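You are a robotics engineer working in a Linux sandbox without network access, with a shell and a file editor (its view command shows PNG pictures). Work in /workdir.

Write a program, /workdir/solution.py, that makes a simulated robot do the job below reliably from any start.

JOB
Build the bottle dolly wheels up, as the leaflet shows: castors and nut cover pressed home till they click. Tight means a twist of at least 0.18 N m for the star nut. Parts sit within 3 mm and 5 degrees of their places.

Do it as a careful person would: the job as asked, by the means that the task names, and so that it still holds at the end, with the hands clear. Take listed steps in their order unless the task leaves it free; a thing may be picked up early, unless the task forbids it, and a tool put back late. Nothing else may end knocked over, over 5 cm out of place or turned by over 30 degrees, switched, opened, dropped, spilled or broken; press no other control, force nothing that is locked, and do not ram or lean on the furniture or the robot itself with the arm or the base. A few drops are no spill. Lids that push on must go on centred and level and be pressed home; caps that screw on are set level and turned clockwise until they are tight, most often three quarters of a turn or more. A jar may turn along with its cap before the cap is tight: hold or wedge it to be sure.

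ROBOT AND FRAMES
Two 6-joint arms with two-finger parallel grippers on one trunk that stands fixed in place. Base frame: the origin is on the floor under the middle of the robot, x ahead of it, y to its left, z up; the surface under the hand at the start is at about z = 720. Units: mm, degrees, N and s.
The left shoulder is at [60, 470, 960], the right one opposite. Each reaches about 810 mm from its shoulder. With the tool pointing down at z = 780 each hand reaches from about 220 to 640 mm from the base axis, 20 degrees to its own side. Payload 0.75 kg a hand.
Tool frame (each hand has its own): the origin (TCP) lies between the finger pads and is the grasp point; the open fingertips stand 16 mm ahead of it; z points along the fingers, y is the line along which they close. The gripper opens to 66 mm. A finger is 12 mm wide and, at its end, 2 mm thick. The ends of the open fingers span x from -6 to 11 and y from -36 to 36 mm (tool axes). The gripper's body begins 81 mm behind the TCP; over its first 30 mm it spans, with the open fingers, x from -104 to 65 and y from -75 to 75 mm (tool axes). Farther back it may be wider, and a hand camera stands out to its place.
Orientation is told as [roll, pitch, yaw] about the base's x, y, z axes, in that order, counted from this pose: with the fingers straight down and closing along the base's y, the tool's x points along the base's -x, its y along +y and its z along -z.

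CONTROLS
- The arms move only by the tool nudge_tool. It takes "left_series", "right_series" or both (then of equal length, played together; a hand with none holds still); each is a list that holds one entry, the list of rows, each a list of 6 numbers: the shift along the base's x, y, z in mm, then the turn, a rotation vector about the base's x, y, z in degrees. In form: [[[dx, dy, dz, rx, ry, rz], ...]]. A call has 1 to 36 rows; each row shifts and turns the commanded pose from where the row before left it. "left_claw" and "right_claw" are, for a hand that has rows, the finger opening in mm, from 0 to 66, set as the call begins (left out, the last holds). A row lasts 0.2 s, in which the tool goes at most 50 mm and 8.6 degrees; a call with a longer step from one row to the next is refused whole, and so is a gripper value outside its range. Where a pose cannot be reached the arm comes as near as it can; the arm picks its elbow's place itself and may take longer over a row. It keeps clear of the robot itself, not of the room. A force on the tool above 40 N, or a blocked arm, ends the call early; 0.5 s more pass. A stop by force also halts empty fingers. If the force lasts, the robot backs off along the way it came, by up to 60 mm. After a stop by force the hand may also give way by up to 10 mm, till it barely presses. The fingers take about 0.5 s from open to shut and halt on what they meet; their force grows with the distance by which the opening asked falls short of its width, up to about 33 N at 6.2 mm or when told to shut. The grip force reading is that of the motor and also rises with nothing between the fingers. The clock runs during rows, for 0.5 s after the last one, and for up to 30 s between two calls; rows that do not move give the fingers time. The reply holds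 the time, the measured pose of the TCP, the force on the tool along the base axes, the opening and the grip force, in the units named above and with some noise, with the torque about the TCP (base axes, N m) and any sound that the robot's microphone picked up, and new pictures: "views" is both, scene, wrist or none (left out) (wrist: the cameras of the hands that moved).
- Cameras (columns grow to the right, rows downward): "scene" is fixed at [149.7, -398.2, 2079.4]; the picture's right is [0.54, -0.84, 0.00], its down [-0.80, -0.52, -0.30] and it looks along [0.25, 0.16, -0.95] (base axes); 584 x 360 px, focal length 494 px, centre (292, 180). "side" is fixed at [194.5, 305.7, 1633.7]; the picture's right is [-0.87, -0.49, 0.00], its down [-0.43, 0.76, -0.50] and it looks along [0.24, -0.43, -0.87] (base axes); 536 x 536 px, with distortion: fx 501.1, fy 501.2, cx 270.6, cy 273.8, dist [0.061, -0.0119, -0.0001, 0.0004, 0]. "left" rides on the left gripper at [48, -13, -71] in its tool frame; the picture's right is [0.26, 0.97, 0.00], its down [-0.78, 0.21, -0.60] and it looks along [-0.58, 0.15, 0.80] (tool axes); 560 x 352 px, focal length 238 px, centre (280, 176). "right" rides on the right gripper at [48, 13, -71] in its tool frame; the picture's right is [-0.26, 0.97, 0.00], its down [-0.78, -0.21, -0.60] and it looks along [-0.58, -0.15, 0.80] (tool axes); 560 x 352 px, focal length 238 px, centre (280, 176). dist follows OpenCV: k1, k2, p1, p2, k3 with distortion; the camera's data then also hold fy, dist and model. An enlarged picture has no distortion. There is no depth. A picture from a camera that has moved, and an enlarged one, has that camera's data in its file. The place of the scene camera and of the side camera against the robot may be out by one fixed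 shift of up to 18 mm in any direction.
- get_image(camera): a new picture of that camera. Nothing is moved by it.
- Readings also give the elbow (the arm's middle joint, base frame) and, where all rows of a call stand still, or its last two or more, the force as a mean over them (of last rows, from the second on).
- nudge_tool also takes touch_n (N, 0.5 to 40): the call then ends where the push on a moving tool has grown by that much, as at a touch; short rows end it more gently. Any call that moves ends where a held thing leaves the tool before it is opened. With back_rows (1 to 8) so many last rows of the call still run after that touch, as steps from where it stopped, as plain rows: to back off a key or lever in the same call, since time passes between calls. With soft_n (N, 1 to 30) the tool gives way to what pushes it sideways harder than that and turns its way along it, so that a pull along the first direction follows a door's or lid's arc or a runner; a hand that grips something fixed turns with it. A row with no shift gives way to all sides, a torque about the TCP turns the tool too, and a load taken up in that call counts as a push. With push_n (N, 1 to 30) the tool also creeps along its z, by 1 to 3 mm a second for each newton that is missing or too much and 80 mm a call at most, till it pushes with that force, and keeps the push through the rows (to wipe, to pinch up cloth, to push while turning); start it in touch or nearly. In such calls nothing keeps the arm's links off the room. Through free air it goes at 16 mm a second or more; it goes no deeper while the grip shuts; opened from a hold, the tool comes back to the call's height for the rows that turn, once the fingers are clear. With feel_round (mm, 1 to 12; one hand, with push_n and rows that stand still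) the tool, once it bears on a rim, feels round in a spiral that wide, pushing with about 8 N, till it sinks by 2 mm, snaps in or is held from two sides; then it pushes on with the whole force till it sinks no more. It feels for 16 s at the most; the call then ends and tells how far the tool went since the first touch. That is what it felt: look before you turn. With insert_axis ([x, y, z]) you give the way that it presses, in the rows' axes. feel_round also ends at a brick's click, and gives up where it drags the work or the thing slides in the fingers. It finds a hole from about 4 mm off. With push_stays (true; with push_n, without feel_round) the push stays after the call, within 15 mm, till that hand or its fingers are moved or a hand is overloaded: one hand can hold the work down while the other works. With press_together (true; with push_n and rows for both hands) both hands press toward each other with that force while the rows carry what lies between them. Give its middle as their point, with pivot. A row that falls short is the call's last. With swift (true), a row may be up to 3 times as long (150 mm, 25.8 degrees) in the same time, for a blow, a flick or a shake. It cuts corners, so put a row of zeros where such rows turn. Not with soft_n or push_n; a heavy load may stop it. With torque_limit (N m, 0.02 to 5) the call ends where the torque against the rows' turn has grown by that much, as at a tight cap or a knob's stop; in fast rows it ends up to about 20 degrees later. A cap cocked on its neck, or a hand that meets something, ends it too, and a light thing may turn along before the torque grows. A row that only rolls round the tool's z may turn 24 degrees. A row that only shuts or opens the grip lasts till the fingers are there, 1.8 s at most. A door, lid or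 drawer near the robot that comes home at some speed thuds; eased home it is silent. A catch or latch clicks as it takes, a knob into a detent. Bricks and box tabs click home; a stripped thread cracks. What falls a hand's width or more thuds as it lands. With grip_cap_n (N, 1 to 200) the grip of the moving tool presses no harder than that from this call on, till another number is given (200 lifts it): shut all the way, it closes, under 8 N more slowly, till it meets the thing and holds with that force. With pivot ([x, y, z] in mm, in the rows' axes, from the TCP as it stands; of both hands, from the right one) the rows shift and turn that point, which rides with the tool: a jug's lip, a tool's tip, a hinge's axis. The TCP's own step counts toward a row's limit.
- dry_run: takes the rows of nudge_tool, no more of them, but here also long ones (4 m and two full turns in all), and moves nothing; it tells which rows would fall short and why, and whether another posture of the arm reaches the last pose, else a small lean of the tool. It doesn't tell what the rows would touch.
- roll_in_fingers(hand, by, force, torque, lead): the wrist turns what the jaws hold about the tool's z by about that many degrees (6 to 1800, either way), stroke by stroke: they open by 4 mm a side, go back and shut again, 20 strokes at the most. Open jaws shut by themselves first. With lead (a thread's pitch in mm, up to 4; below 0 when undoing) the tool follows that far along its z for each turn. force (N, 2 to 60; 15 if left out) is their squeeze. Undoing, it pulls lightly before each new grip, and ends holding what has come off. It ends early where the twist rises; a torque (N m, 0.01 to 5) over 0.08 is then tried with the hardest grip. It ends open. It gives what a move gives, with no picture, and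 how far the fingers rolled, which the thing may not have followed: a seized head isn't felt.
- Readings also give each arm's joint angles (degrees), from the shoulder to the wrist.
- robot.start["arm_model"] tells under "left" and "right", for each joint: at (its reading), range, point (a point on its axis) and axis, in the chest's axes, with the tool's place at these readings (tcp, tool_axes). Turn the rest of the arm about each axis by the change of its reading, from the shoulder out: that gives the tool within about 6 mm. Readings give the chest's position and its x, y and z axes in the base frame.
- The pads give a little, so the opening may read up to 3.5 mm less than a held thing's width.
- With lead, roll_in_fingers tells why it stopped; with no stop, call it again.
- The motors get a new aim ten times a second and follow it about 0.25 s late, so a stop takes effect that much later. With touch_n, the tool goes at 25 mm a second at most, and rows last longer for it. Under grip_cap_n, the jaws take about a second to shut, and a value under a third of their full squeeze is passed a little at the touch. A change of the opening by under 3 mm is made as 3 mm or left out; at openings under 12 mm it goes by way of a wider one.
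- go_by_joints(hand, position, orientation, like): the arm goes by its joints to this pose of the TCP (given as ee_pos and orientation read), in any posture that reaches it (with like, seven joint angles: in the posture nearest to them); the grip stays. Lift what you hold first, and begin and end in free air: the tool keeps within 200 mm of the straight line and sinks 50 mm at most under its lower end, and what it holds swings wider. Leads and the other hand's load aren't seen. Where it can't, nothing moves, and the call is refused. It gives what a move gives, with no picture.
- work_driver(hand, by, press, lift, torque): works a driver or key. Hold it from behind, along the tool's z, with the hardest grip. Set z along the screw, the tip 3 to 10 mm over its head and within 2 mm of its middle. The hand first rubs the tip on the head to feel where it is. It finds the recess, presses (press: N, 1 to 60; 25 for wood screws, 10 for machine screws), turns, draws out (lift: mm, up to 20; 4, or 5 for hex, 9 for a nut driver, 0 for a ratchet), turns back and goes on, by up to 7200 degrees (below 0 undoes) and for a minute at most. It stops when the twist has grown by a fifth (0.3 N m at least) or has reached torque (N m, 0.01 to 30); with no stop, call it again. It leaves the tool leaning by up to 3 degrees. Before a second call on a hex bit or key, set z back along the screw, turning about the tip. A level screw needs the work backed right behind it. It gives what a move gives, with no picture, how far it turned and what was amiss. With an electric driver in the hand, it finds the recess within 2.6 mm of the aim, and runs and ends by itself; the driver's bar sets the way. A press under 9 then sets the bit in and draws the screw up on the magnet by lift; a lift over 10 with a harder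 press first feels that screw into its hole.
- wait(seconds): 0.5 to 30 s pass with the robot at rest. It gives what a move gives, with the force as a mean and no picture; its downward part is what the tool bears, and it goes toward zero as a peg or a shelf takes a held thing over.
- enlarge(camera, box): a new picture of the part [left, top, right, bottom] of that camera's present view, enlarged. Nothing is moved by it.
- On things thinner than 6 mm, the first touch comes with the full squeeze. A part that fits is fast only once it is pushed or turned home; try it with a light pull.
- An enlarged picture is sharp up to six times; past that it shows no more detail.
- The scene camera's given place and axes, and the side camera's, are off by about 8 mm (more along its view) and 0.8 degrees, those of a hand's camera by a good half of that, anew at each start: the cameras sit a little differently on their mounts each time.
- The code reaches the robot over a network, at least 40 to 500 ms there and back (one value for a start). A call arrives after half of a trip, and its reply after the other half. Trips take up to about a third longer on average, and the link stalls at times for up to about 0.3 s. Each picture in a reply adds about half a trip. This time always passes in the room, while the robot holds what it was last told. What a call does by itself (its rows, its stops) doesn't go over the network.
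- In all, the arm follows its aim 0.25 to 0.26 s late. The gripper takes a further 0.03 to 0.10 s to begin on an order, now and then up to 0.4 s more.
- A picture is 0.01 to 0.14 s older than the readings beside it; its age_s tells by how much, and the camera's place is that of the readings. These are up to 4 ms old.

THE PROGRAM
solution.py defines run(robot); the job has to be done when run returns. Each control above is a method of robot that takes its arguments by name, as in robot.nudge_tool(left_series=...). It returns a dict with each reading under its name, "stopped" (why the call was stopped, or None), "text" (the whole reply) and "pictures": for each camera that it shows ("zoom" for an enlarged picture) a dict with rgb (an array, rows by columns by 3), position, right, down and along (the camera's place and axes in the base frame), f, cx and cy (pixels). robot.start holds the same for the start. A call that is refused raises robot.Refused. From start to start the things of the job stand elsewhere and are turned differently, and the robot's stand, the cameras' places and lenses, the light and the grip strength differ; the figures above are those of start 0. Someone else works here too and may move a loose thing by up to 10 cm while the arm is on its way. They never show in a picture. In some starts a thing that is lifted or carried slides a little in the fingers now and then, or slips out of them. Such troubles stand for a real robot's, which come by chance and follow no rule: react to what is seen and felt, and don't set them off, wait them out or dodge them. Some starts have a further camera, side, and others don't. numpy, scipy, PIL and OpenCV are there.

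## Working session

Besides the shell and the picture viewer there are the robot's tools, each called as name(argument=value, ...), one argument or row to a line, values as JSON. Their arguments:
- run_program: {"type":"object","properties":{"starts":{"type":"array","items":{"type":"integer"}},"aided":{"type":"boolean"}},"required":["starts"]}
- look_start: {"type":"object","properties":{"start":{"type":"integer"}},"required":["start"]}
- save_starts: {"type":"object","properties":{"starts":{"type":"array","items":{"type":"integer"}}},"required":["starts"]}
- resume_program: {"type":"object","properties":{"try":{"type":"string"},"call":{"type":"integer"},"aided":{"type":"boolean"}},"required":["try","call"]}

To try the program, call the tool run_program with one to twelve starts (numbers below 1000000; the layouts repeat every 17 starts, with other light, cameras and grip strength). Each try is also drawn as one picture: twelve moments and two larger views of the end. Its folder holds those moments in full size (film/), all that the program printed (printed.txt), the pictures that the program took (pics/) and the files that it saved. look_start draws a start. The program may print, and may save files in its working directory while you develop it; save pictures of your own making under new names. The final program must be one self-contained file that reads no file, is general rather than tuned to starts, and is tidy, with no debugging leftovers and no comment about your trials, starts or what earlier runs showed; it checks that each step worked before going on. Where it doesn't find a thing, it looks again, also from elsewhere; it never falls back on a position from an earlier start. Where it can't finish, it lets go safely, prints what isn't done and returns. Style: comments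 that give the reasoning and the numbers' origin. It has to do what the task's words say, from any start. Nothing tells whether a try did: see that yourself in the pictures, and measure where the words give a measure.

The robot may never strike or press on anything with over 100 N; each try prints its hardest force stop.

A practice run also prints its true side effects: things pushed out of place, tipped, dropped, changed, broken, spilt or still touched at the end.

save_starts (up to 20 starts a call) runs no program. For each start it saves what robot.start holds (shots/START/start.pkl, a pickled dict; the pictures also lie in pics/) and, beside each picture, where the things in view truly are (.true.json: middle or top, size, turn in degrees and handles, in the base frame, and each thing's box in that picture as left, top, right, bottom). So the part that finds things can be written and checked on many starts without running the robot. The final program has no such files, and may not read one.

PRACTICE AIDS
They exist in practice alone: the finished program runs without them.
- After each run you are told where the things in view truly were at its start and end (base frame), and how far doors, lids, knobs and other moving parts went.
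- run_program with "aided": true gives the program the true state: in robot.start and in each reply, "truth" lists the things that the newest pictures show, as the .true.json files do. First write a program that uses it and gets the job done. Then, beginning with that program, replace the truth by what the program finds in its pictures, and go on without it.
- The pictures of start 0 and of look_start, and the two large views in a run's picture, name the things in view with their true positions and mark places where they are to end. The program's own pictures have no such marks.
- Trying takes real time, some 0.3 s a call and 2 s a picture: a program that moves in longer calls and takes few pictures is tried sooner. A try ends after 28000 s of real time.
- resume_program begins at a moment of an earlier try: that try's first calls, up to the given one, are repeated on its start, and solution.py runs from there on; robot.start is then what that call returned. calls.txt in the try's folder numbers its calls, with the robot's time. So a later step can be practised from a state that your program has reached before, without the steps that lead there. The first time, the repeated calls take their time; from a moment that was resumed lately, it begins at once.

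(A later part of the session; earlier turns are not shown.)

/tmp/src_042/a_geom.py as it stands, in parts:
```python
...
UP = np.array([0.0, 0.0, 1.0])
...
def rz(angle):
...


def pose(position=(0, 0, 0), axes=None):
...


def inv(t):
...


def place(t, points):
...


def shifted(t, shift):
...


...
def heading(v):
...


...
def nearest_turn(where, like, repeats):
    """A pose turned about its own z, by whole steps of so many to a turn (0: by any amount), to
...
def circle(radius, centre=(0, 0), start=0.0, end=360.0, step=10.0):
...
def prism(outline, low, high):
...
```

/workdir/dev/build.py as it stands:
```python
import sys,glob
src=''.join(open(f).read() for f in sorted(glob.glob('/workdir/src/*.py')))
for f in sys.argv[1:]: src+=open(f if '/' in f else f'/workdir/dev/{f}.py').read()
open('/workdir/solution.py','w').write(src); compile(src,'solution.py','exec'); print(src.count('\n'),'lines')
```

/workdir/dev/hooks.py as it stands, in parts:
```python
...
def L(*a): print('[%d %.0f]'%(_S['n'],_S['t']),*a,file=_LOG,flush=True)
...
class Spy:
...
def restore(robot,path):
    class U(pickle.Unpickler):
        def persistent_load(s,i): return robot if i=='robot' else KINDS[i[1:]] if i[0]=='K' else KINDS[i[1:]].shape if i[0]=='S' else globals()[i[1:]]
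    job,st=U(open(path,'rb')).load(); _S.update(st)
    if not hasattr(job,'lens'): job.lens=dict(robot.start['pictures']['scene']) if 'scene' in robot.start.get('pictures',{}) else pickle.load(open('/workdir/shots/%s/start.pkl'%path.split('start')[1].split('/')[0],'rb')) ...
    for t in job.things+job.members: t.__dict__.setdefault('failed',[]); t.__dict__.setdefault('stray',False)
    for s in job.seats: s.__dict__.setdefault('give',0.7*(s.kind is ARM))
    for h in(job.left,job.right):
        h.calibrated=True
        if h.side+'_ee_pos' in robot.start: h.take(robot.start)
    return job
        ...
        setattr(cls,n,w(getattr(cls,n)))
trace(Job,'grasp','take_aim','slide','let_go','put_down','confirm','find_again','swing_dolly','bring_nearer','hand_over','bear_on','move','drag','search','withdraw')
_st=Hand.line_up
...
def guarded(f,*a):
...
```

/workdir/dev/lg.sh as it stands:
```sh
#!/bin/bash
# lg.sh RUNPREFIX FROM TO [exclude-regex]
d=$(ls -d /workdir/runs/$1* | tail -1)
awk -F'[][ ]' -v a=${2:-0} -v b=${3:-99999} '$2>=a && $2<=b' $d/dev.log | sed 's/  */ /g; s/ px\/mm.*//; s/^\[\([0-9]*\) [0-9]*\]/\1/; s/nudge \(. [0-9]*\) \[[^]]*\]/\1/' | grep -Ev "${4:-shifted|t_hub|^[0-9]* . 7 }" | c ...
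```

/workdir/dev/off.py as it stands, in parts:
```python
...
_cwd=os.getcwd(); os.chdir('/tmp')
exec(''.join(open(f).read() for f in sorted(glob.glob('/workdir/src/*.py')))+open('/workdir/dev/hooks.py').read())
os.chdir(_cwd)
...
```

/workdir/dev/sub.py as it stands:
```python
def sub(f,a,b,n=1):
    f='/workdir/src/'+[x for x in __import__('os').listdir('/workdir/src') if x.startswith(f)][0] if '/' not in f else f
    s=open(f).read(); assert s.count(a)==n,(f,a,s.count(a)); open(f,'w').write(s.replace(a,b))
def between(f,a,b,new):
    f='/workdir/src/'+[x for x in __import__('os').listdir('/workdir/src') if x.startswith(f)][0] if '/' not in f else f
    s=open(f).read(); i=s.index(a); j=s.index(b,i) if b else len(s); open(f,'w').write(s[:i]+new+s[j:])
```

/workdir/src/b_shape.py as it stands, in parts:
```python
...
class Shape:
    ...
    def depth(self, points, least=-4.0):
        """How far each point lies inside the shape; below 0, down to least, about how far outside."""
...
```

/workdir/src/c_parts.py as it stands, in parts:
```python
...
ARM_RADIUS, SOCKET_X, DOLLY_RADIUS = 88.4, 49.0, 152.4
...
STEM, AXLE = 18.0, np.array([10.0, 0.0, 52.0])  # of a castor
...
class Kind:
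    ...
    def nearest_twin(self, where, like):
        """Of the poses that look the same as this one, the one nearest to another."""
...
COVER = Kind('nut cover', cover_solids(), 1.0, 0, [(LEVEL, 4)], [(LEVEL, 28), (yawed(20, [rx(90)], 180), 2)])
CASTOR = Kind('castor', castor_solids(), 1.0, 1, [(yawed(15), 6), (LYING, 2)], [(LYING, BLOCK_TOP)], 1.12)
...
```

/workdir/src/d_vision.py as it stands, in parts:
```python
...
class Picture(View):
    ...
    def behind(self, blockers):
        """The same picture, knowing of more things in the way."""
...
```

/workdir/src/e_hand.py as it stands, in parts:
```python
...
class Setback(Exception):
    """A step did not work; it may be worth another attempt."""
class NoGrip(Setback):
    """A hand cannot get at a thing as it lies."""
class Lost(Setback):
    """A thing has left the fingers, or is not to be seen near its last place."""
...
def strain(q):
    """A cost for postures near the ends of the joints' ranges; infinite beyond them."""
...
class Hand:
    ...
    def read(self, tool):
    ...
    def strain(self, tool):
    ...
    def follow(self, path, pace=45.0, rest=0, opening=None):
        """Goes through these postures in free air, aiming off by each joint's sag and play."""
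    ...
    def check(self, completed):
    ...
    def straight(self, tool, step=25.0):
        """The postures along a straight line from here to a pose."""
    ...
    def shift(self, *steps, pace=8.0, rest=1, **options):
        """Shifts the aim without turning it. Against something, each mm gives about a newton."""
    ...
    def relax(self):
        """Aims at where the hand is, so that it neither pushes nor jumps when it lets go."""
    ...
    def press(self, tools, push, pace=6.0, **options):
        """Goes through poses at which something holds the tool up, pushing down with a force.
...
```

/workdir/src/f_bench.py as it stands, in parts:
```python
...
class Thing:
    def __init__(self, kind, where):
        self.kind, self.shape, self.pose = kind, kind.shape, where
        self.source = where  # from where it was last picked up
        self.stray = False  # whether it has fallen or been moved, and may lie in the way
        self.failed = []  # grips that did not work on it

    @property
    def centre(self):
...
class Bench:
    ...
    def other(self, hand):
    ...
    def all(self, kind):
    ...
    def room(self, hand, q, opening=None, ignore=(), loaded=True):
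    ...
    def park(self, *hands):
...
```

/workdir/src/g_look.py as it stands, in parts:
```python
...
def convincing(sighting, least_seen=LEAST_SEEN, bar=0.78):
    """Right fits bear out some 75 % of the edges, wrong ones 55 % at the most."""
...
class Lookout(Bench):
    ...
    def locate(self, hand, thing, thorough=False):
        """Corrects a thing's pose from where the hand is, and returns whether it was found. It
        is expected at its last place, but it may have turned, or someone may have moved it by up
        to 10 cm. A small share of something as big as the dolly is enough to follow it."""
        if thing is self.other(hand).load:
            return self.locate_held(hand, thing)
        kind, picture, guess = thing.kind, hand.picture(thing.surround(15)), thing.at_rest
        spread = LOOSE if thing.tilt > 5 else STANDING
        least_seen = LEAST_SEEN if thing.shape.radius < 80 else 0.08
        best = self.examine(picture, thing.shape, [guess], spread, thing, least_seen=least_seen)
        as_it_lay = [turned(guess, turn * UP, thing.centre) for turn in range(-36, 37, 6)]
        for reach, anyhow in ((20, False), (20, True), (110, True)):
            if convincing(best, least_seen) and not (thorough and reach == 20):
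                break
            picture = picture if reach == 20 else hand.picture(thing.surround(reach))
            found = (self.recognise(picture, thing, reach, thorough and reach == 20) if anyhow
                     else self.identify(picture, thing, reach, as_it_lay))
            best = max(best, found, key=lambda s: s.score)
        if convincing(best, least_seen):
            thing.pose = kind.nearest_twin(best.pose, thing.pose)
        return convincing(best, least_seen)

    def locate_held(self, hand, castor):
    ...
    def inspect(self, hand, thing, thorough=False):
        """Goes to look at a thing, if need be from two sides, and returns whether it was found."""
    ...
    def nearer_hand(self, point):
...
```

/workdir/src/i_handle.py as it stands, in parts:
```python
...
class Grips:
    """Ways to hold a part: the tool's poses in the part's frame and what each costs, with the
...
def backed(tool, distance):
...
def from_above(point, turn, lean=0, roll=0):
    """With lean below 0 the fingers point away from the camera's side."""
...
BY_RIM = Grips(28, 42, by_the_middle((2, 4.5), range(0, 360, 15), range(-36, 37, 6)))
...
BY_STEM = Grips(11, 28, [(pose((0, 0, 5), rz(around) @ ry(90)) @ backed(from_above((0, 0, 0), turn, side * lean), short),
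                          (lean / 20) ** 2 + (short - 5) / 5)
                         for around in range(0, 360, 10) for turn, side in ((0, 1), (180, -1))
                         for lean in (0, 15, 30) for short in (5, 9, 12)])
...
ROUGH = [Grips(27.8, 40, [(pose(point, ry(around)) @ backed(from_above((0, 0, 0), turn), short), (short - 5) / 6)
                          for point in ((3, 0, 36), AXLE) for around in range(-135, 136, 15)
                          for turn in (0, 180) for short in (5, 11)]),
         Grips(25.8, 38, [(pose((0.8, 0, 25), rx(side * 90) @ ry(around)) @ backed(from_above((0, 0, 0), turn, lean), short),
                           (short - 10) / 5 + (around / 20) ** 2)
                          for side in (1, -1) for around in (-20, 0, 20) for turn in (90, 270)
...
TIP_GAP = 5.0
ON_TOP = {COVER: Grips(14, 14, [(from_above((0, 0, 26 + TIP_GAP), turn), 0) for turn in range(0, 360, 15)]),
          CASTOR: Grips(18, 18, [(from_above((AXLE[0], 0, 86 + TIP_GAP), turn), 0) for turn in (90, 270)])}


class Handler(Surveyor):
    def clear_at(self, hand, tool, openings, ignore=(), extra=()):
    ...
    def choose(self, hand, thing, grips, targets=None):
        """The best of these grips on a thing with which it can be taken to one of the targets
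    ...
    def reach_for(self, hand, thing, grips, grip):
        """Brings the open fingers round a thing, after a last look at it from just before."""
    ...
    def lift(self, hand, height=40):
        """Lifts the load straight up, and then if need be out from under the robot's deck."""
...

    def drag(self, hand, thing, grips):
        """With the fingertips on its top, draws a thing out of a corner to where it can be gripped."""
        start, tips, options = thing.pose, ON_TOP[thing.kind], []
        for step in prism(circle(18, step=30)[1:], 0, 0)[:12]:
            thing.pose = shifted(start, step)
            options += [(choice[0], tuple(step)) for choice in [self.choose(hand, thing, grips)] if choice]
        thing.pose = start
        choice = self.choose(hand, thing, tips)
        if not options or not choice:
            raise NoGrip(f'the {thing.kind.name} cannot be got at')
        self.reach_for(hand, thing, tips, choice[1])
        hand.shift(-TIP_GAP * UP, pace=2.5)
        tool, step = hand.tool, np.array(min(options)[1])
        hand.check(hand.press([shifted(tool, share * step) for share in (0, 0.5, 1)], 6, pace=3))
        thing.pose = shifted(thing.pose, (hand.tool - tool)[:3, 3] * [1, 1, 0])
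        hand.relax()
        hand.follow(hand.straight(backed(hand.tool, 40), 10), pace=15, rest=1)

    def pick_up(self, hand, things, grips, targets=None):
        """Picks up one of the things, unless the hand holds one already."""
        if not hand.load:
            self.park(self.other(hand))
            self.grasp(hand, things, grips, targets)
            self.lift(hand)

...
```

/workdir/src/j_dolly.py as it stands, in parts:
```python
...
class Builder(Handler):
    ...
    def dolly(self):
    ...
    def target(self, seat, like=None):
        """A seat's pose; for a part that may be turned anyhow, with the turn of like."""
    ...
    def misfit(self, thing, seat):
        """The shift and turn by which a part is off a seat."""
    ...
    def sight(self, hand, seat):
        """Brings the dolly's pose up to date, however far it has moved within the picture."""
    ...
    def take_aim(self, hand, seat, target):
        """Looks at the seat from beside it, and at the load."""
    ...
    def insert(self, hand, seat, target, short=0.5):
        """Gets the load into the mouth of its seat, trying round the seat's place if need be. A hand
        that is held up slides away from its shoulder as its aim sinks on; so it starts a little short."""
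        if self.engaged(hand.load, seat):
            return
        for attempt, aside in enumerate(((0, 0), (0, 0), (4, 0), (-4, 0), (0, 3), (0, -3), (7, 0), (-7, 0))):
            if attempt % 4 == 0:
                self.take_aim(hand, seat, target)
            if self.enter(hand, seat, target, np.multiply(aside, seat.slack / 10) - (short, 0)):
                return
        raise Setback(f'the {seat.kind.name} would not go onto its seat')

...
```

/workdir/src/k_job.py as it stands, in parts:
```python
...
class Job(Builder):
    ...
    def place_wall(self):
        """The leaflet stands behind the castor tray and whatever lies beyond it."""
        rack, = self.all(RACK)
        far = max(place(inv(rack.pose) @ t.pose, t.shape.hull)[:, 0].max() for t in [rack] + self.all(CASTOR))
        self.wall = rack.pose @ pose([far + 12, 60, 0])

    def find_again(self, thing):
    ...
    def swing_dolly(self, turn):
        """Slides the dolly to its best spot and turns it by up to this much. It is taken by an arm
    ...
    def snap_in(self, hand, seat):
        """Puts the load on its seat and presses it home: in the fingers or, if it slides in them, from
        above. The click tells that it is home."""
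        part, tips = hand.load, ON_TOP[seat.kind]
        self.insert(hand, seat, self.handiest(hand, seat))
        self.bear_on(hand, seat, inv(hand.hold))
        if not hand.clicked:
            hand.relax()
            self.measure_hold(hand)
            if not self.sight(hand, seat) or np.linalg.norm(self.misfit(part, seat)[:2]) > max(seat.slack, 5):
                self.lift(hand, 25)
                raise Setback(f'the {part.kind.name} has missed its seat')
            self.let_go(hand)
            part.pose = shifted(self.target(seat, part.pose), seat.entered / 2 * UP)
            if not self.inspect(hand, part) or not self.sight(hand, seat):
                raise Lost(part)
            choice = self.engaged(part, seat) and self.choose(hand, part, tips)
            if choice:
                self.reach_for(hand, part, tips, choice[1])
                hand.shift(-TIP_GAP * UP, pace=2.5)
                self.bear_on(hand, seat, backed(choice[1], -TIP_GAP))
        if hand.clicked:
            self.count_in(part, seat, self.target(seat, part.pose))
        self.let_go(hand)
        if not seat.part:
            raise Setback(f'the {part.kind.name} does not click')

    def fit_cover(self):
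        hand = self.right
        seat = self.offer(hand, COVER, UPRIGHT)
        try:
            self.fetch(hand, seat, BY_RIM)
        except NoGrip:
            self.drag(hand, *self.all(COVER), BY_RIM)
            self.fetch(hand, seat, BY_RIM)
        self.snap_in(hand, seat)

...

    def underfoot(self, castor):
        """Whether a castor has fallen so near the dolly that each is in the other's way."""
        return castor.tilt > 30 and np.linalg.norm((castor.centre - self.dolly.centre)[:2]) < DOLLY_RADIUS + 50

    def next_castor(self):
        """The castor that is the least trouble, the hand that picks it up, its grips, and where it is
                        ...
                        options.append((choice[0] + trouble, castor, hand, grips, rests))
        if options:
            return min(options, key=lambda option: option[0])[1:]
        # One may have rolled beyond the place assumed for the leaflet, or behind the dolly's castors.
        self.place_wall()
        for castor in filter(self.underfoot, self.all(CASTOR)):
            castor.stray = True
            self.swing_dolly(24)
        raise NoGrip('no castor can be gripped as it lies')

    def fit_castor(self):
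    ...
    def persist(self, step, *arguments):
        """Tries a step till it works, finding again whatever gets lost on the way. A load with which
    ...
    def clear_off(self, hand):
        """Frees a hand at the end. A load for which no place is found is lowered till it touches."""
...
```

```bash
cd /workdir; python3 - <<'EOF'
import json,glob
for s in range(17):
    f=sorted(glob.glob('/workdir/shots/%d/pics/*scene*.true.json'%s))
    if not f: continue
    d=json.load(open(f[0])); d=d if isinstance(d,list) else d.get('things',d)
    print(s,[(t['name'],t.get('middle') or t.get('top'),t.get('turn')) for t in d if any(k in t['name'] for k in('leaf','sheet','castor tray','card','instr'))])
EOF
```

```text
0 []
1 []
2 []
3 [('castor tray', None, None)]
4 []
5 []
6 []
7 []
8 []
9 []
10 []
11 []
12 []
13 []
14 []
15 []
16 []
```

```bash
cd /workdir; grep -n 'def depth' -A12 src/b_shape.py; grep -n 'def nearest_turn' -A14 src/*.py; python3 - <<'EOF'
exec(open('/workdir/dev/sub.py').read())
sub('g','''        if convincing(best, least_seen):
            thing.pose = kind.nearest_twin(best.pose, thing.pose)
        return''','''        if convincing(best, least_seen):
            in_part = kind.name == 'dolly' and best.seen < 0.6  # it then looks alike every fifth of a turn
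            thing.pose = nearest_turn(best.pose, thing.pose, 5 if in_part else kind.repeats)
        return''')
sub('k','''        """The leaflet stands behind the castor tray and whatever lies beyond it."""''','''        """The leaflet stands behind the castor tray and whatever has been seen beyond it."""''')
sub('k','''        self.wall = rack.pose @ pose([far + 12, 60, 0])
''','''        if self.wall is None or (inv(rack.pose) @ self.wall)[0, 3] < far + 12:
            self.wall = rack.pose @ pose([far + 12, 60, 0])
''')
sub('k','''        if options:
            return min(options, key=lambda option: option[0])[1:]
        # One may have rolled beyond the place assumed for the leaflet, or behind the dolly's castors.
        self.place_wall()
        for castor in filter(self.underfoot, self.all(CASTOR)):
            castor.stray = True
            self.swing_dolly(24)
        raise NoGrip('no castor can be gripped as it lies')
''','''        if not options:
            self.unblock(min(self.all(CASTOR), key=lambda castor: castor.blocked))
            raise NoGrip('no castor can be gripped as it lies')
        return min(options, key=lambda option: option[0])[1:]

    def unblock(self, castor):
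        """Tries the next remedy for a castor that cannot be gripped. The first is a close look, as the
        scene camera may be a centimetre out. Then the dolly's castors are turned out of the way, and
        last the castor itself is dragged."""
        hand, castor.blocked = self.nearer_hand(castor.centre), castor.blocked + 1
        self.park(self.other(hand))
        if not self.inspect(hand, castor):
            raise Lost(castor)
        self.place_wall()  # it may have rolled beyond the place assumed for the leaflet
        if castor.blocked > 1:
            castor.stray = True
            if castor.blocked < 4 and self.underfoot(castor, 120):
                self.swing_dolly(24)
            else:
                self.drag(hand, castor, [BY_STEM] + ROUGH)
''')
sub('k','''    def underfoot(self, castor):
        """Whether a castor has fallen so near the dolly that each is in the other's way."""
        return castor.tilt > 30 and np.linalg.norm((castor.centre - self.dolly.centre)[:2]) < DOLLY_RADIUS + 50
''','''    def underfoot(self, castor, within=50):
        """Whether a castor has fallen so near the dolly that each is in the other's way."""
        return castor.tilt > 30 and np.linalg.norm((castor.centre - self.dolly.centre)[:2]) < DOLLY_RADIUS + within
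''')
sub('k','self.drag(hand, *self.all(COVER), BY_RIM)','self.drag(hand, *self.all(COVER), [BY_RIM])')
sub('f','''        self.failed = []  # grips that did not work on it
''','''        self.failed = []  # grips that did not work on it
        self.blocked = 0  # how often there was none to be had
''')
sub('i','''    def drag(self, hand, thing, grips):
        """With the fingertips on its top, draws a thing out of a corner to where it can be gripped."""
        start, tips, options = thing.pose, ON_TOP[thing.kind], []
        for step in prism(circle(18, step=30)[1:], 0, 0)[:12]:
            thing.pose = shifted(start, step)
            options += [(choice[0], tuple(step)) for choice in [self.choose(hand, thing, grips)] if choice]
        thing.pose = start
        choice = self.choose(hand, thing, tips)
''','''    def drag(self, hand, thing, sorts):
        """With the fingertips on its top, draws a thing out of a corner to where one of these sorts of
        grip can be had. It must not shove anything else."""
        start, skin, options = thing.pose, place(thing.pose, thing.shape.skin), []
        for step in prism(circle(18, step=30)[1:], 0, 0)[:12]:
            thing.pose = shifted(start, step)
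            overlap = sum(np.mean(t.shape.depth(place(inv(t.pose), skin + step)) > 3) for t in self.things if t is not thing)
            options += [(choice[0] + 300 * overlap, tuple(step))
                        for choice in (self.choose(hand, thing, grips) for grips in sorts) if choice]
        thing.pose, top = start, skin[skin[:, 2] > skin[:, 2].max() - 1].mean(0)
        tips = Grips(14, 14, [(inv(start) @ backed(from_above(top + TIP_GAP * UP, turn, lean), 16), (lean / 10) ** 2)
                              for turn in range(0, 360, 15) for lean in (0, -20, 20)])
        choice = self.choose(hand, thing, tips)
''')
sub('j','''                self.take_aim(hand, seat, target)
''','''                self.take_aim(hand, seat, target)
                if seat.kind is CASTOR and np.isinf(hand.strain(self.target(seat) @ inv(hand.hold))):
                    raise Setback('the socket is too near the end of the reach for pressing')
''')
sub('k','''            if not self.sight(hand, seat) or np.linalg.norm(self.misfit(part, seat)[:2]) > max(seat.slack, 5):
                self.lift(hand, 25)
''','''            off = self.misfit(part, seat) if self.sight(hand, seat) else None
            if off is None or np.linalg.norm(off[:2]) > max(seat.slack, 5) or off[2] > seat.entered + 2.5:
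                self.lift(hand, 25)
''')
sub('/workdir/dev/hooks.py',"t.__dict__.setdefault('stray',False)","t.__dict__.setdefault('stray',False); t.__dict__.setdefault('blocked',0)")
sub('/workdir/dev/hooks.py',"'drag','search'","'drag','unblock','search'")
EOF
grep -n 'nearest_twin' src/*.py
```

```text
83:    def depth(self, points, least=-4.0):
84-        """How far each point lies inside the shape; below 0, down to least, about how far outside."""
85-        depth = np.full(len(points), least)
86-        for corners, planes in zip(self.corners, self.planes):
87-            near = np.maximum(corners.min(0) - points, points - corners.max(0)).max(1) < -least
88-            depth[near] = np.maximum(depth[near], -(points[near] @ planes[:, :3].T + planes[:, 3]).max(1))
89-        return depth
90-
91-    def distance(self, points, limit):
92-        """About how far outside the nearest of the points is, if that is less than limit."""
93-        points = points[np.linalg.norm(points - self.centre, axis=1) < self.radius + max(limit, 0)]
94-        for corners, planes in zip(self.corners, self.planes) if len(points) else ():
95-            near = points[np.maximum(corners.min(0) - points, points - corners.max(0)).max(1) < limit]
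src/a_geom.py:100:def nearest_turn(where, like, repeats):
src/a_geom.py-101-    """A pose turned about its own z, by whole steps of so many to a turn (0: by any amount), to
src/a_geom.py-102-    come nearest to another."""
src/a_geom.py-103-    turn = heading((where[:3, :3].T @ like[:3, :3])[:, 0])
src/a_geom.py-104-    return where @ pose(axes=rz(turn - wrap(turn, 360 / repeats) if repeats else turn))
src/a_geom.py-105-
src/a_geom.py-106-
src/a_geom.py-107-def circle(radius, centre=(0, 0), start=0.0, end=360.0, step=10.0):
src/a_geom.py-108-    a = np.radians(np.linspace(start, end, int(np.ceil(abs(end - start) / step)) + 1))
src/a_geom.py-109-    return np.stack([np.cos(a), np.sin(a)], 1) * radius + centre
src/a_geom.py-110-
src/a_geom.py-111-
src/a_geom.py-112-def prism(outline, low, high):
src/a_geom.py-113-    return np.vstack([np.c_[outline, np.full(len(outline), float(z))] for z in (low, high)])
src/a_geom.py-114-
src/c_parts.py:90:    def nearest_twin(self, where, like):
src/h_calibrate.py:36:        self.seen.append(inv(picture.pose) @ HUB.nearest_twin(sighting.pose, self.hub))
src/h_calibrate.py:104:        after = HUB.nearest_twin(self.spot_hub(), calibration.hub)
src/k_job.py:56:                thing.pose = thing.kind.nearest_twin(self.things[-1].pose, thing.pose)
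```

```bash
cd /workdir; cat > dev/x_res.py <<'EOF'

def _res(robot):
    b=restore(robot,'/workdir/runs/056_start165/ck_677.pkl')
    b.persist(b.add,CASTOR,5)
    b.clear_off(b.right); b.clear_off(b.left)
def run(robot): guarded(_res,Spy(robot))
EOF
python3 dev/build.py hooks dev/x_res.py
```

```text
2668 lines
```

resume_program(
  try="056_start165",
  call=677,
)

```text
start 165: the program ran to its end; ended at 1169 s after 76 calls; force stops 0; side effects: none; picture: runs/057_start165/film.png
truly, at the start (base frame, mm): dolly hub middle [290.0, -71.0, 745.0], turned -131.0 degrees; dolly arm middle [229.0, 232.0, 736.0], turned -106.0 degrees; dolly arm middle [282.0, 217.0, 736.0], turned -106.0 degrees; dolly arm middle [336.0, 201.0, 736.0], turned -106.0 degrees; dolly arm middle [390.0, 185.0, 736.0], turned -106.0 degrees; dolly arm middle [444.0, 170.0, 736.0], turned -106.0 degrees; clamp plate middle [234.0, -345.0, 731.0], turned -3.0 degrees; star nut middle [195.0, -455.0, 734.0], turned -90.0 degrees; nut cover middle [271.0, -430.0, 729.0], turned -60.0 degrees; castor middle [343.0, -333.0, 755.0], turned 0.0 degrees; castor middle [477.0, -456.0, 737.0], turned 157.0 degrees; castor middle [343.0, -457.0, 755.0], turned 0.0 degrees; castor middle [451.0, -307.0, 745.0], turned -50.0 degrees; castor middle [413.0, -426.0, 755.0], turned 0.0 degrees; first castor wheel middle [350.0, -333.0, 778.0], turned to -0.0 degrees (shut 0.0, open 360.0); third castor wheel middle [350.0, -457.0, 778.0], turned to -0.0 degrees (shut 0.0, open 360.0)
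truly, at the end (base frame, mm): dolly hub middle [359.0, -82.0, 745.0], turned 113.0 degrees; dolly arm middle [302.0, -15.0, 733.0], turned 130.0 degrees; dolly arm middle [278.0, -117.0, 733.0], turned -156.0 degrees; dolly arm middle [367.0, -171.0, 733.0], turned -84.0 degrees; dolly arm middle [406.0, -7.0, 733.0], turned 58.0 degrees; dolly arm middle [445.0, -103.0, 733.0], turned -13.0 degrees; clamp plate middle [358.0, -83.0, 754.0], turned 70.0 degrees; star nut middle [359.0, -82.0, 772.0], turned 99.0 degrees; nut cover middle [359.0, -82.0, 783.0], turned 44.0 degrees; castor middle [230.0, -138.0, 759.0], turned -157.0 degrees; castor middle [268.0, 25.0, 759.0], turned 129.0 degrees; castor middle [372.0, -223.0, 759.0], turned -86.0 degrees; castor middle [433.0, 37.0, 759.0], turned 57.0 degrees; castor middle [496.0, -115.0, 759.0], turned -13.0 degrees; loose right pink cabinet door middle [592.0, 627.0, 855.0], turned 132.0 degrees; castor tray middle [303.0, -396.0, 732.0], turned -90.0 degrees
truly, parts that move: first castor wheel turns from 0 (shut) to 360 (open) degrees: -0 at the start, -0.1 to -0 on the way, -0.1 at the end; third castor wheel turns from 0 (shut) to 360 (open) degrees: -0 at the start, -3.7 to 0.8 on the way, -3.7 at the end; fifth castor wheel turns from 0 (shut) to 360 (open) degrees: -0 at the start, -0 to -0 on the way, 0 at the end; fourth castor wheel turns from 0 (shut) to 360 (open) degrees: -5.3 at the start, -5.3 to -4.4 on the way, -5.1 at the end; second castor wheel turns from 0 (shut) to 360 (open) degrees: -11.2 at the start, -12.6 to -11.2 on the way, -12.1 at the end
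```

```bash
cd /workdir; grep 'STEP\|SETBACK\|> \(unblock\|swing\|move\|hand_over\|drag\)\|ENTER' runs/057_start165/dev.log | cut -c1-150; cat > dev/x_res.py <<'EOF'

def _res(robot):
    b=restore(robot,'/workdir/runs/056_start165/ck_677.pkl')
    c=b.all(CASTOR)[0]; c.blocked=3
    for _ in range(2):
        try: b.unblock(c)
        except Setback: pass
        L('AFTER',c.centre)
    b.persist(b.add,CASTOR,5)
    b.clear_off(b.right); b.clear_off(b.left)
def run(robot): guarded(_res,Spy(robot))
EOF
python3 dev/build.py hooks dev/x_res.py
```

```text
[677 1030] > unblock castor
[681 1039] SETBACK no castor can be gripped as it lies
[681 1039] > swing_dolly
[708 1082] > hand_over right
[746 1152] ENTER castor [-0.5  0. ] True [-0.6  -1.02 11.13 -2.84  1.52  0.21]
[752 1164] STEP add castor 5 313s cpu 11s
2673 lines
```

resume_program(
  try="056_start165",
  call=677,
)

```text
start 165: the program ran to its end; ended at 1191 s after 91 calls; force stops 0; side effects: none; picture: runs/058_start165/film.png
truly, at the start (base frame, mm): dolly hub middle [290.0, -71.0, 745.0], turned -131.0 degrees; dolly arm middle [229.0, 232.0, 736.0], turned -106.0 degrees; dolly arm middle [282.0, 217.0, 736.0], turned -106.0 degrees; dolly arm middle [336.0, 201.0, 736.0], turned -106.0 degrees; dolly arm middle [390.0, 185.0, 736.0], turned -106.0 degrees; dolly arm middle [444.0, 170.0, 736.0], turned -106.0 degrees; clamp plate middle [234.0, -345.0, 731.0], turned -3.0 degrees; star nut middle [195.0, -455.0, 734.0], turned -90.0 degrees; nut cover middle [271.0, -430.0, 729.0], turned -60.0 degrees; castor middle [343.0, -333.0, 755.0], turned 0.0 degrees; castor middle [477.0, -456.0, 737.0], turned 157.0 degrees; castor middle [343.0, -457.0, 755.0], turned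 0.0 degrees; castor middle [451.0, -307.0, 745.0], turned -50.0 degrees; castor middle [413.0, -426.0, 755.0], turned 0.0 degrees; first castor wheel middle [350.0, -333.0, 778.0], turned to -0.0 degrees (shut 0.0, open 360.0); third castor wheel middle [350.0, -457.0, 778.0], turned to -0.0 degrees (shut 0.0, open 360.0)
truly, at the end (base frame, mm): dolly hub middle [358.0, -82.0, 745.0], turned 112.0 degrees; dolly arm middle [302.0, -14.0, 733.0], turned 129.0 degrees; dolly arm middle [276.0, -116.0, 733.0], turned -157.0 degrees; dolly arm middle [365.0, -171.0, 733.0], turned -85.0 degrees; dolly arm middle [406.0, -7.0, 733.0], turned 57.0 degrees; dolly arm middle [444.0, -103.0, 733.0], turned -14.0 degrees; clamp plate middle [358.0, -82.0, 754.0], turned 70.0 degrees; star nut middle [358.0, -82.0, 772.0], turned 98.0 degrees; nut cover middle [358.0, -82.0, 783.0], turned 43.0 degrees; castor middle [229.0, -136.0, 759.0], turned -158.0 degrees; castor middle [269.0, 27.0, 759.0], turned 129.0 degrees; castor middle [369.0, -222.0, 759.0], turned -86.0 degrees; castor middle [434.0, 37.0, 759.0], turned 56.0 degrees; castor middle [495.0, -116.0, 759.0], turned -14.0 degrees; loose right pink cabinet door middle [592.0, 627.0, 855.0], turned 132.0 degrees; castor tray middle [303.0, -397.0, 732.0], turned -91.0 degrees
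truly, parts that move: first castor wheel turns from 0 (shut) to 360 (open) degrees: -0 at the start, -0.1 to -0 on the way, -0.1 at the end; third castor wheel turns from 0 (shut) to 360 (open) degrees: -0 at the start, -4 to 0.4 on the way, -4 at the end; second castor wheel turns from 0 (shut) to 360 (open) degrees: -12.1 at the start, -12.1 to -12.1 on the way, -12.1 at the end; fourth castor wheel turns from 0 (shut) to 360 (open) degrees: -4.5 at the start, -4.5 to 7.5 on the way, 6.5 at the end; fifth castor wheel turns from 0 (shut) to 360 (open) degrees: 0 at the start, 0 to 0 on the way, 0 at the end
```

```bash
cd /workdir; W=170 dev/lg.sh 058 677 705 | grep -v 'TEXT stops\|lined up' | head -70
```

```text
677 > unblock castor
678 l 23 -> [262.5, 639.7, 1059.4] F [2.9, 1.7, 2.7] M [0.06, -0.01, 0.03] w 42.9 
679 r 14 {'right_claw': 66.0} -> [459.7, -339.7, 820.2] F [-4.0, -1.5, 1.6] M [-0.01, 0.03, 0.09] w 65.4 
680 fit#325 castor e0.44 w0.42 c0.88 s0.96 [ 455.6 -314.8 741.4] yaw -62.7 tilt 51.9
680 fit#326 castor e0.70 w0.65 c0.91 s1.00 [ 454.8 -311.8 747.1] yaw -51.3 tilt 63.8
681 fit#327 tray e0.76 w0.67 c0.96 s0.30 [ 307. -390.5 733.9] yaw -0.4 tilt 0.1
681 > drag right castor
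682 r 5 {'right_claw': 14.0} -> [446.3, -330.9, 846.7] F [4.5, 0.0, -1.5] M [0.05, -0.06, 0.04] w 14.4 
683 fit#328 castor e0.72 w0.68 c0.85 s0.94 [ 454.4 -311.4 747.3] yaw -51.9 tilt 63.5
684 r 9 -> [446.8, -328.8, 797.2] F [0.0, 0.2, 1.8] M [-0.05, 0.09, -0.05] w 14.4 
685 r 8 -> [443.7, -330.9, 793.8] F [-0.8, -0.2, 1.5] M [-0.02, 0.05, 0.03] w 14.4 
686 r 2 -> [444.0, -330.6, 791.8] F [-1.1, -0.5, 1.6] M [-0.02, 0.06, 0.05] w 14.4 
687 r 4 -> [444.0, -330.5, 787.2] F [-0.6, 0.2, 1.7] M [-0.04, 0.09, -0.01] w 14.4 
688 r 11 -> [450.1, -317.7, 785.7] F [-4.3, -1.7, 1.1] M [0.03, -0.04, 0.06] w 14.4 
689 r 2 -> [449.6, -318.3, 785.7] F [-0.8, -0.6, 0.0] M [-0.01, 0.04, 0.03] w 14.4 
690 r 6 -> [451.0, -317.9, 825.4] F [-0.3, 0.7, -2.2] M [0.0, -0.04, -0.01] w 14.4 
690 AFTER [ 460.33 -298.42 747.25]
690 > unblock castor
691 r 5 {'right_claw': 66.0} -> [458.4, -323.4, 826.9] F [5.7, 1.9, -1.7] M [-0.04, 0.06, -0.04] w 65.9 
692 fit#329 castor e0.25 w0.18 c0.50 s1.00 [ 457.5 -298.1 751.7] yaw -47.9 tilt 69.3
692 fit#330 castor e0.69 w0.65 c0.89 s0.97 [ 454.7 -311.7 747.1] yaw -51.5 tilt 63.5
693 fit#331 tray e0.71 w0.64 c0.92 s0.30 [ 307.1 -389.4 733.5] yaw 0.0 tilt 0.1
693 > drag right castor
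694 r 5 {'right_claw': 14.0} -> [443.6, -331.2, 846.1] F [4.8, 1.6, -1.3] M [-0.02, 0.06, -0.06] w 13.8 
695 fit#332 castor e0.71 w0.67 c0.85 s0.94 [ 454.5 -311.8 747.1] yaw -51.9 tilt 63.6
696 r 9 -> [444.7, -331.3, 795.4] F [-1.3, -0.8, 2.3] M [-0.06, 0.03, 0.07] w 13.8 
697 r 2 -> [444.9, -331.2, 791.5] F [-1.5, -1.5, 2.0] M [-0.02, 0.08, 0.08] w 13.8 
698 r 4 -> [444.9, -331.1, 786.5] F [-2.1, -1.9, 1.7] M [-0.01, 0.06, 0.07] w 13.8 
699 r 11 -> [451.5, -317.6, 784.9] F [-4.1, -2.6, 2.7] M [-0.03, -0.08, 0.06] w 13.8 
700 r 2 -> [451.6, -317.1, 785.2] F [0.3, 0.1, 1.0] M [-0.03, 0.09, 0.02] w 13.8 
701 AFTER [ 460.92 -298.08 747.07]
701 > swing_dolly
701 > grasp right
702 r 8 {'right_claw': 66.0} -> [378.9, -139.7, 933.2] F [1.7, -0.4, -2.9] M [0.0, -0.1, 0.05] w 65.4 
703 fit#333 dolly e0.72 w0.70 c0.94 s0.66 [353.2 -87.4 761.7] yaw -149.4 tilt 1.4
```

```bash
cd /workdir; python3 - <<'EOF'
exec(open('/workdir/dev/sub.py').read())
sub('i','''        tips = Grips(14, 14, [(inv(start) @ backed(from_above(top + TIP_GAP * UP, turn, lean), 16), (lean / 10) ** 2)
                              for turn in range(0, 360, 15) for lean in (0, -20, 20)])
''','''        apart, push = (14, 6) if thing.kind is COVER else (2, 10)  # open tips would straddle a rounded top
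        tips = Grips(apart, apart, [(inv(start) @ backed(from_above(top + TIP_GAP * UP, turn, lean), 16), (lean / 10) ** 2)
                                    for turn in range(0, 360, 15) for lean in (0, -20, 20)])
''')
sub('i','for share in (0, 0.5, 1)], 6, pace=3))','for share in (0, 0.5, 1)], push, pace=3))')
EOF
cat > dev/x_res.py <<'EOF'

def _res(robot):
    b=restore(robot,'/workdir/runs/056_start165/ck_677.pkl')
    c=b.all(CASTOR)[0]; c.blocked=3
    for _ in range(3):
        try: b.unblock(c)
        except Setback: pass
        L('AFTER',c.centre)
    b.inspect(b.right,c)
    b.clear_off(b.right); b.clear_off(b.left)
def run(robot): guarded(_res,Spy(robot))
EOF
python3 dev/build.py hooks dev/x_res.py
```

```text
2674 lines
```

resume_program(
  try="056_start165",
  call=677,
)

```text
start 165: the program ran to its end; ended at 1105 s after 39 calls; force stops 0; side effects: none; picture: runs/059_start165/film.png
truly, at the start (base frame, mm): dolly hub middle [290.0, -71.0, 745.0], turned -131.0 degrees; dolly arm middle [229.0, 232.0, 736.0], turned -106.0 degrees; dolly arm middle [282.0, 217.0, 736.0], turned -106.0 degrees; dolly arm middle [336.0, 201.0, 736.0], turned -106.0 degrees; dolly arm middle [390.0, 185.0, 736.0], turned -106.0 degrees; dolly arm middle [444.0, 170.0, 736.0], turned -106.0 degrees; clamp plate middle [234.0, -345.0, 731.0], turned -3.0 degrees; star nut middle [195.0, -455.0, 734.0], turned -90.0 degrees; nut cover middle [271.0, -430.0, 729.0], turned -60.0 degrees; castor middle [343.0, -333.0, 755.0], turned 0.0 degrees; castor middle [477.0, -456.0, 737.0], turned 157.0 degrees; castor middle [343.0, -457.0, 755.0], turned 0.0 degrees; castor middle [451.0, -307.0, 745.0], turned -50.0 degrees; castor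 middle [413.0, -426.0, 755.0], turned 0.0 degrees; first castor wheel middle [350.0, -333.0, 778.0], turned to -0.0 degrees (shut 0.0, open 360.0); third castor wheel middle [350.0, -457.0, 778.0], turned to -0.0 degrees (shut 0.0, open 360.0)
truly, at the end (base frame, mm): dolly hub middle [361.0, -83.0, 745.0], turned 48.0 degrees; dolly arm middle [397.0, -2.0, 733.0], turned 66.0 degrees; dolly arm middle [294.0, -25.0, 733.0], turned 140.0 degrees; dolly arm middle [285.0, -129.0, 733.0], turned -148.0 degrees; dolly arm middle [449.0, -93.0, 733.0], turned -7.0 degrees; dolly arm middle [380.0, -170.0, 733.0], turned -77.0 degrees; clamp plate middle [360.0, -83.0, 754.0], turned 6.0 degrees; star nut middle [361.0, -83.0, 772.0], turned 35.0 degrees; nut cover middle [361.0, -83.0, 783.0], turned -21.0 degrees; castor middle [255.0, 9.0, 759.0], turned 139.0 degrees; castor middle [418.0, 45.0, 759.0], turned 65.0 degrees; castor middle [240.0, -156.0, 759.0], turned -150.0 degrees; castor middle [448.0, -301.0, 744.0], turned -60.0 degrees; castor middle [392.0, -221.0, 759.0], turned -77.0 degrees; loose right pink cabinet door middle [592.0, 627.0, 855.0], turned 132.0 degrees; castor tray middle [303.0, -396.0, 732.0], turned -90.0 degrees
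truly, parts that move: first castor wheel turns from 0 (shut) to 360 (open) degrees: -0 at the start, -0.1 to -0 on the way, -0.1 at the end; third castor wheel turns from 0 (shut) to 360 (open) degrees: -0 at the start, -0 to -0 on the way, -0 at the end; second castor wheel turns from 0 (shut) to 360 (open) degrees: -12.1 at the start, -12.1 to -12.1 on the way, -12.1 at the end; fourth castor wheel turns from 0 (shut) to 360 (open) degrees: -4.5 at the start, -4.5 to 44 on the way, 43.2 at the end; fifth castor wheel turns from 0 (shut) to 360 (open) degrees: 0 at the start, 0 to 0 on the way, 0 at the end
```

```bash
cd /workdir; W=170 dev/lg.sh 059 677 725 | grep -v 'TEXT stops\|lined up' | head -70
```

```text
677 > unblock castor
678 l 23 -> [262.1, 639.2, 1059.9] F [2.7, 1.7, 2.7] M [0.03, -0.04, 0.03] w 42.9 
679 r 14 {'right_claw': 66.0} -> [460.2, -338.8, 819.2] F [-4.3, -1.4, 1.4] M [0.0, -0.08, 0.03] w 65.4 
680 fit#325 castor e0.43 w0.39 c0.85 s0.97 [ 456.3 -315.6 742.1] yaw -70.6 tilt 44.5
680 fit#326 castor e0.71 w0.67 c0.91 s1.00 [ 454.8 -311.7 747.2] yaw -51.3 tilt 63.8
681 fit#327 tray e0.80 w0.73 c0.98 s0.30 [ 307. -393.7 733.8] yaw -0.5 tilt 0.1
681 > drag right castor
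682 r 5 {'right_claw': 2.0} -> [445.0, -331.3, 847.1] F [5.2, 1.5, -0.8] M [-0.01, 0.01, 0.02] w 1.4 
683 fit#328 castor e0.72 w0.68 c0.85 s0.95 [ 454.4 -311.3 747.1] yaw -51.8 tilt 63.6
684 r 9 -> [446.3, -329.5, 796.6] F [-0.6, -1.0, 1.7] M [-0.04, 0.11, 0.06] w 1.4 
685 r 8 -> [443.8, -329.9, 793.5] F [-1.6, -1.3, 1.4] M [-0.02, 0.09, 0.02] w 1.4 
686 r 2 -> [443.9, -329.9, 792.0] F [-1.1, -0.8, 0.6] M [-0.02, 0.05, 0.02] w 1.4 
687 r 4 -> [445.0, -329.1, 787.8] F [-0.2, -0.7, 2.1] M [-0.08, 0.02, 0.04] w 1.4 
688 r 12 -> [451.4, -316.8, 785.7] F [-4.1, -3.0, 5.0] M [0.0, -0.02, 0.05] w 1.6 
689 r 2 -> [451.1, -316.9, 785.9] F [-1.9, -1.0, 0.0] M [0.04, -0.02, 0.03] w 1.4 
690 r 6 -> [453.0, -317.3, 825.7] F [0.5, 0.7, -2.8] M [0.04, -0.03, 0.03] w 1.4 
690 AFTER [ 460.55 -298.87 747.06]
690 > unblock castor
691 r 5 {'right_claw': 66.0} -> [459.7, -323.8, 827.3] F [4.7, 2.4, -1.5] M [-0.03, 0.06, 0.04] w 65.9 
692 fit#329 castor e0.39 w0.22 c0.75 s1.00 [ 455.2 -301.7 748.5] yaw -48.9 tilt 68.2
692 fit#330 castor e0.74 w0.72 c0.85 s1.00 [ 454.7 -306.5 747.3] yaw -56.8 tilt 59.7
693 fit#331 tray e0.76 w0.69 c0.98 s0.30 [ 306.7 -393.7 733.5] yaw -0.5 tilt 0.1
693 > drag right castor
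694 r 5 {'right_claw': 2.0} -> [449.4, -325.9, 847.5] F [4.6, 1.2, -2.4] M [0.06, -0.06, -0.04] w 1.6 
695 fit#332 castor e0.72 w0.68 c0.86 s0.96 [ 454.7 -306.2 747.3] yaw -56.4 tilt 59.6
696 r 9 -> [450.5, -325.5, 797.3] F [-0.6, 0.0, 2.0] M [0.0, 0.08, -0.03] w 1.6 
697 r 2 -> [450.1, -325.4, 793.0] F [-1.1, -0.9, 0.7] M [0.01, 0.06, 0.02] w 1.6 
698 r 4 -> [450.9, -325.0, 787.8] F [-1.0, -0.2, 1.4] M [-0.01, 0.04, 0.07] w 1.6 
699 r 11 -> [446.3, -308.7, 782.7] F [-2.9, -0.9, 1.3] M [-0.01, -0.08, 0.09] w 1.6 
700 r 2 -> [446.3, -309.2, 782.7] F [-0.3, -0.9, -1.5] M [0.02, -0.04, 0.01] w 1.6 
701 r 6 -> [447.0, -309.7, 820.7] F [0.5, 0.2, -3.0] M [-0.01, -0.04, 0.03] w 1.6 
701 AFTER [ 449.8 -289.7 747.27]
701 > unblock castor
702 r 4 {'right_claw': 66.0} -> [455.4, -312.6, 827.9] F [-2.4, -0.3, 1.2] M [-0.06, 0.02, -0.04] w 65.9 
703 fit#333 castor e0.32 w0.22 c0.52 s0.90 [ 450. -291.2 735.1] yaw -81.4 tilt 58.5
703 fit#334 castor e0.75 w0.72 c0.82 s1.00 [ 454.6 -306. 747.5] yaw -58.5 tilt 58.8
704 fit#335 tray e0.76 w0.68 c0.98 s0.30 [ 307.5 -394.8 732.4] yaw -0.3 tilt 0.0
704 > drag right castor
705 r 4 {'right_claw': 2.0} -> [449.5, -325.7, 845.9] F [5.6, 1.7, -1.1] M [0.03, 0.06, 0.04] w 1.3 
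706 fit#336 castor e0.71 w0.67 c0.79 s0.95 [ 454.6 -305.5 747.3] yaw -57.9 tilt 59.0
707 r 9 -> [448.1, -325.7, 795.8] F [-0.9, -0.9, 0.5] M [-0.01, 0.05, -0.02] w 1.3 
708 r 2 -> [448.1, -325.9, 793.4] F [-2.8, -0.7, 0.5] M [-0.05, 0.06, 0.03] w 1.3 
709 r 4 -> [448.8, -325.5, 787.7] F [-2.7, -0.9, 1.2] M [0.0, 0.11, 0.0] w 1.3 
710 r 13 -> [463.4, -321.8, 787.1] F [-2.5, -0.6, 5.9] M [0.04, -0.08, -0.05] w 1.3 
711 r 3 -> [463.5, -322.1, 787.3] F [-1.8, -1.2, 0.3] M [0.04, -0.01, 0.05] w 1.1 
712 r 6 -> [464.3, -322.4, 825.9] F [-0.2, -0.4, -3.8] M [-0.02, -0.08, 0.01] w 1.3 
712 AFTER [ 469.13 -301.75 747.33]
713 r 5 {'right_claw': 66.0} -> [469.5, -326.3, 828.4] F [-4.4, -1.5, 0.2] M [-0.01, -0.03, 0.08] w 65.9 
714 fit#337 castor e0.17 w0.12 c0.32 s1.00 [ 474.2 -302.3 737. ] yaw -33.2 tilt 67.4
714 fit#338 castor e0.75 w0.74 c0.86 s1.00 [ 454.4 -305.4 747.6] yaw -60.7 tilt 57.9
715 fit#339 tray e0.69 w0.61 c0.98 s0.28 [ 306.5 -393.8 733.4] yaw -0.2 tilt 0.1
715 > withdraw right
716 r 13 -> [260.6, -636.4, 1061.1] F [3.2, -1.3, 2.3] M [-0.01, -0.05, -0.02] w 65.9 
716 > withdraw left
```

```bash
cd /workdir; python3 - <<'EOF'
exec(open('/workdir/dev/sub.py').read())
between('i','    def drag(self','    def pick_up','''    def drag(self, hand, thing, grips):
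        """With the fingertips on its top, draws a thing out of a corner to where it can be gripped."""
        start, tips, options = thing.pose, ON_TOP[thing.kind], []
        for way in COMPASS:
            thing.pose = shifted(start, NUDGE * way)
            options += [(choice[0], tuple(way)) for choice in [self.choose(hand, thing, grips)] if choice]
        thing.pose = start
        choice = self.choose(hand, thing, tips)
        if not options or not choice:
            raise NoGrip(f'the {thing.kind.name} cannot be got at')
        self.reach_for(hand, thing, tips, choice[1])
        hand.shift(-TIP_GAP * UP, pace=2.5)
        tool, step = hand.tool, NUDGE * np.array(min(options)[1])
        hand.check(hand.press([shifted(tool, share * step) for share in (0, 0.5, 1)], 6, pace=3))
        thing.pose = shifted(thing.pose, (hand.tool - tool)[:3, 3] * [1, 1, 0])
        hand.relax()
        hand.follow(hand.straight(backed(hand.tool, 40), 10), pace=15, rest=1)

    def shove(self, hand, thing, sorts):
        """With the shut fingertips behind it, pushes a thing to where one of these sorts of grip can
        be had. It must not run into anything else."""
        start, centre, skin, options = thing.pose, thing.centre, place(thing.pose, thing.shape.skin), []
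        for way in COMPASS:
            rear = centre + way * ((skin - centre) @ way)[np.abs((skin - centre) @ np.cross(UP, way)) < 8].min()
            tips = Grips(2, 2, [(inv(start) @ backed(from_above(rear - gap * way, heading(way) + turn, lean), 16), gap / 4 + abs(lean) / 10)
                                for gap in (8, 12, 16) for turn in (-90, 90) for lean in (0, -20, 20)])
            behind, thing.pose = self.choose(hand, thing, tips), shifted(start, NUDGE * way)
            overlap = sum(np.mean(t.shape.depth(place(inv(t.pose), skin + NUDGE * way)) > 3) for t in self.things if t is not thing)
            options += [(behind[0] + choice[0] + 300 * overlap, way, rear, tips, behind[1])
                        for choice in (self.choose(hand, thing, grips) for grips in sorts if behind) if choice]
            thing.pose = start
        if not options:
            raise NoGrip(f'the {thing.kind.name} cannot be got at')
        _, way, rear, tips, grip = min(options, key=lambda option: option[0])
        self.reach_for(hand, thing, tips, grip)
        hand.shift(way * (NUDGE + way @ (rear - place(hand.tool, (0, 0, 16)))), pace=3, touch_n=12)
        hand.shift(-5 * way)
        hand.follow(hand.straight(backed(hand.tool, 50), 10), pace=15, rest=1)
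        thing.pose = shifted(thing.pose, NUDGE / 2 * way)  # it turns as it goes

''')
sub('i','''          CASTOR: Grips(18, 18, [(from_above((AXLE[0], 0, 86 + TIP_GAP), turn), 0) for turn in (90, 270)])}
''','''          CASTOR: Grips(18, 18, [(from_above((AXLE[0], 0, 86 + TIP_GAP), turn), 0) for turn in (90, 270)])}
# The ways in which a thing may be moved out of a corner, and how far: a finger's thickness and some room.
COMPASS, NUDGE = rz(np.arange(30, 361, 30))[:, :, 0], 18.0
''')
sub('k','self.drag(hand, *self.all(COVER), [BY_RIM])','self.drag(hand, *self.all(COVER), BY_RIM)')
sub('k','self.drag(hand, castor, [BY_STEM] + ROUGH)','self.shove(hand, castor, [BY_STEM] + ROUGH)')
sub('k','last the castor itself is dragged.','last the castor itself is pushed aside.')
sub('/workdir/dev/hooks.py',"'drag','unblock'","'drag','shove','unblock'")
EOF
python3 dev/build.py hooks dev/x_res.py
```

```text
2692 lines
```

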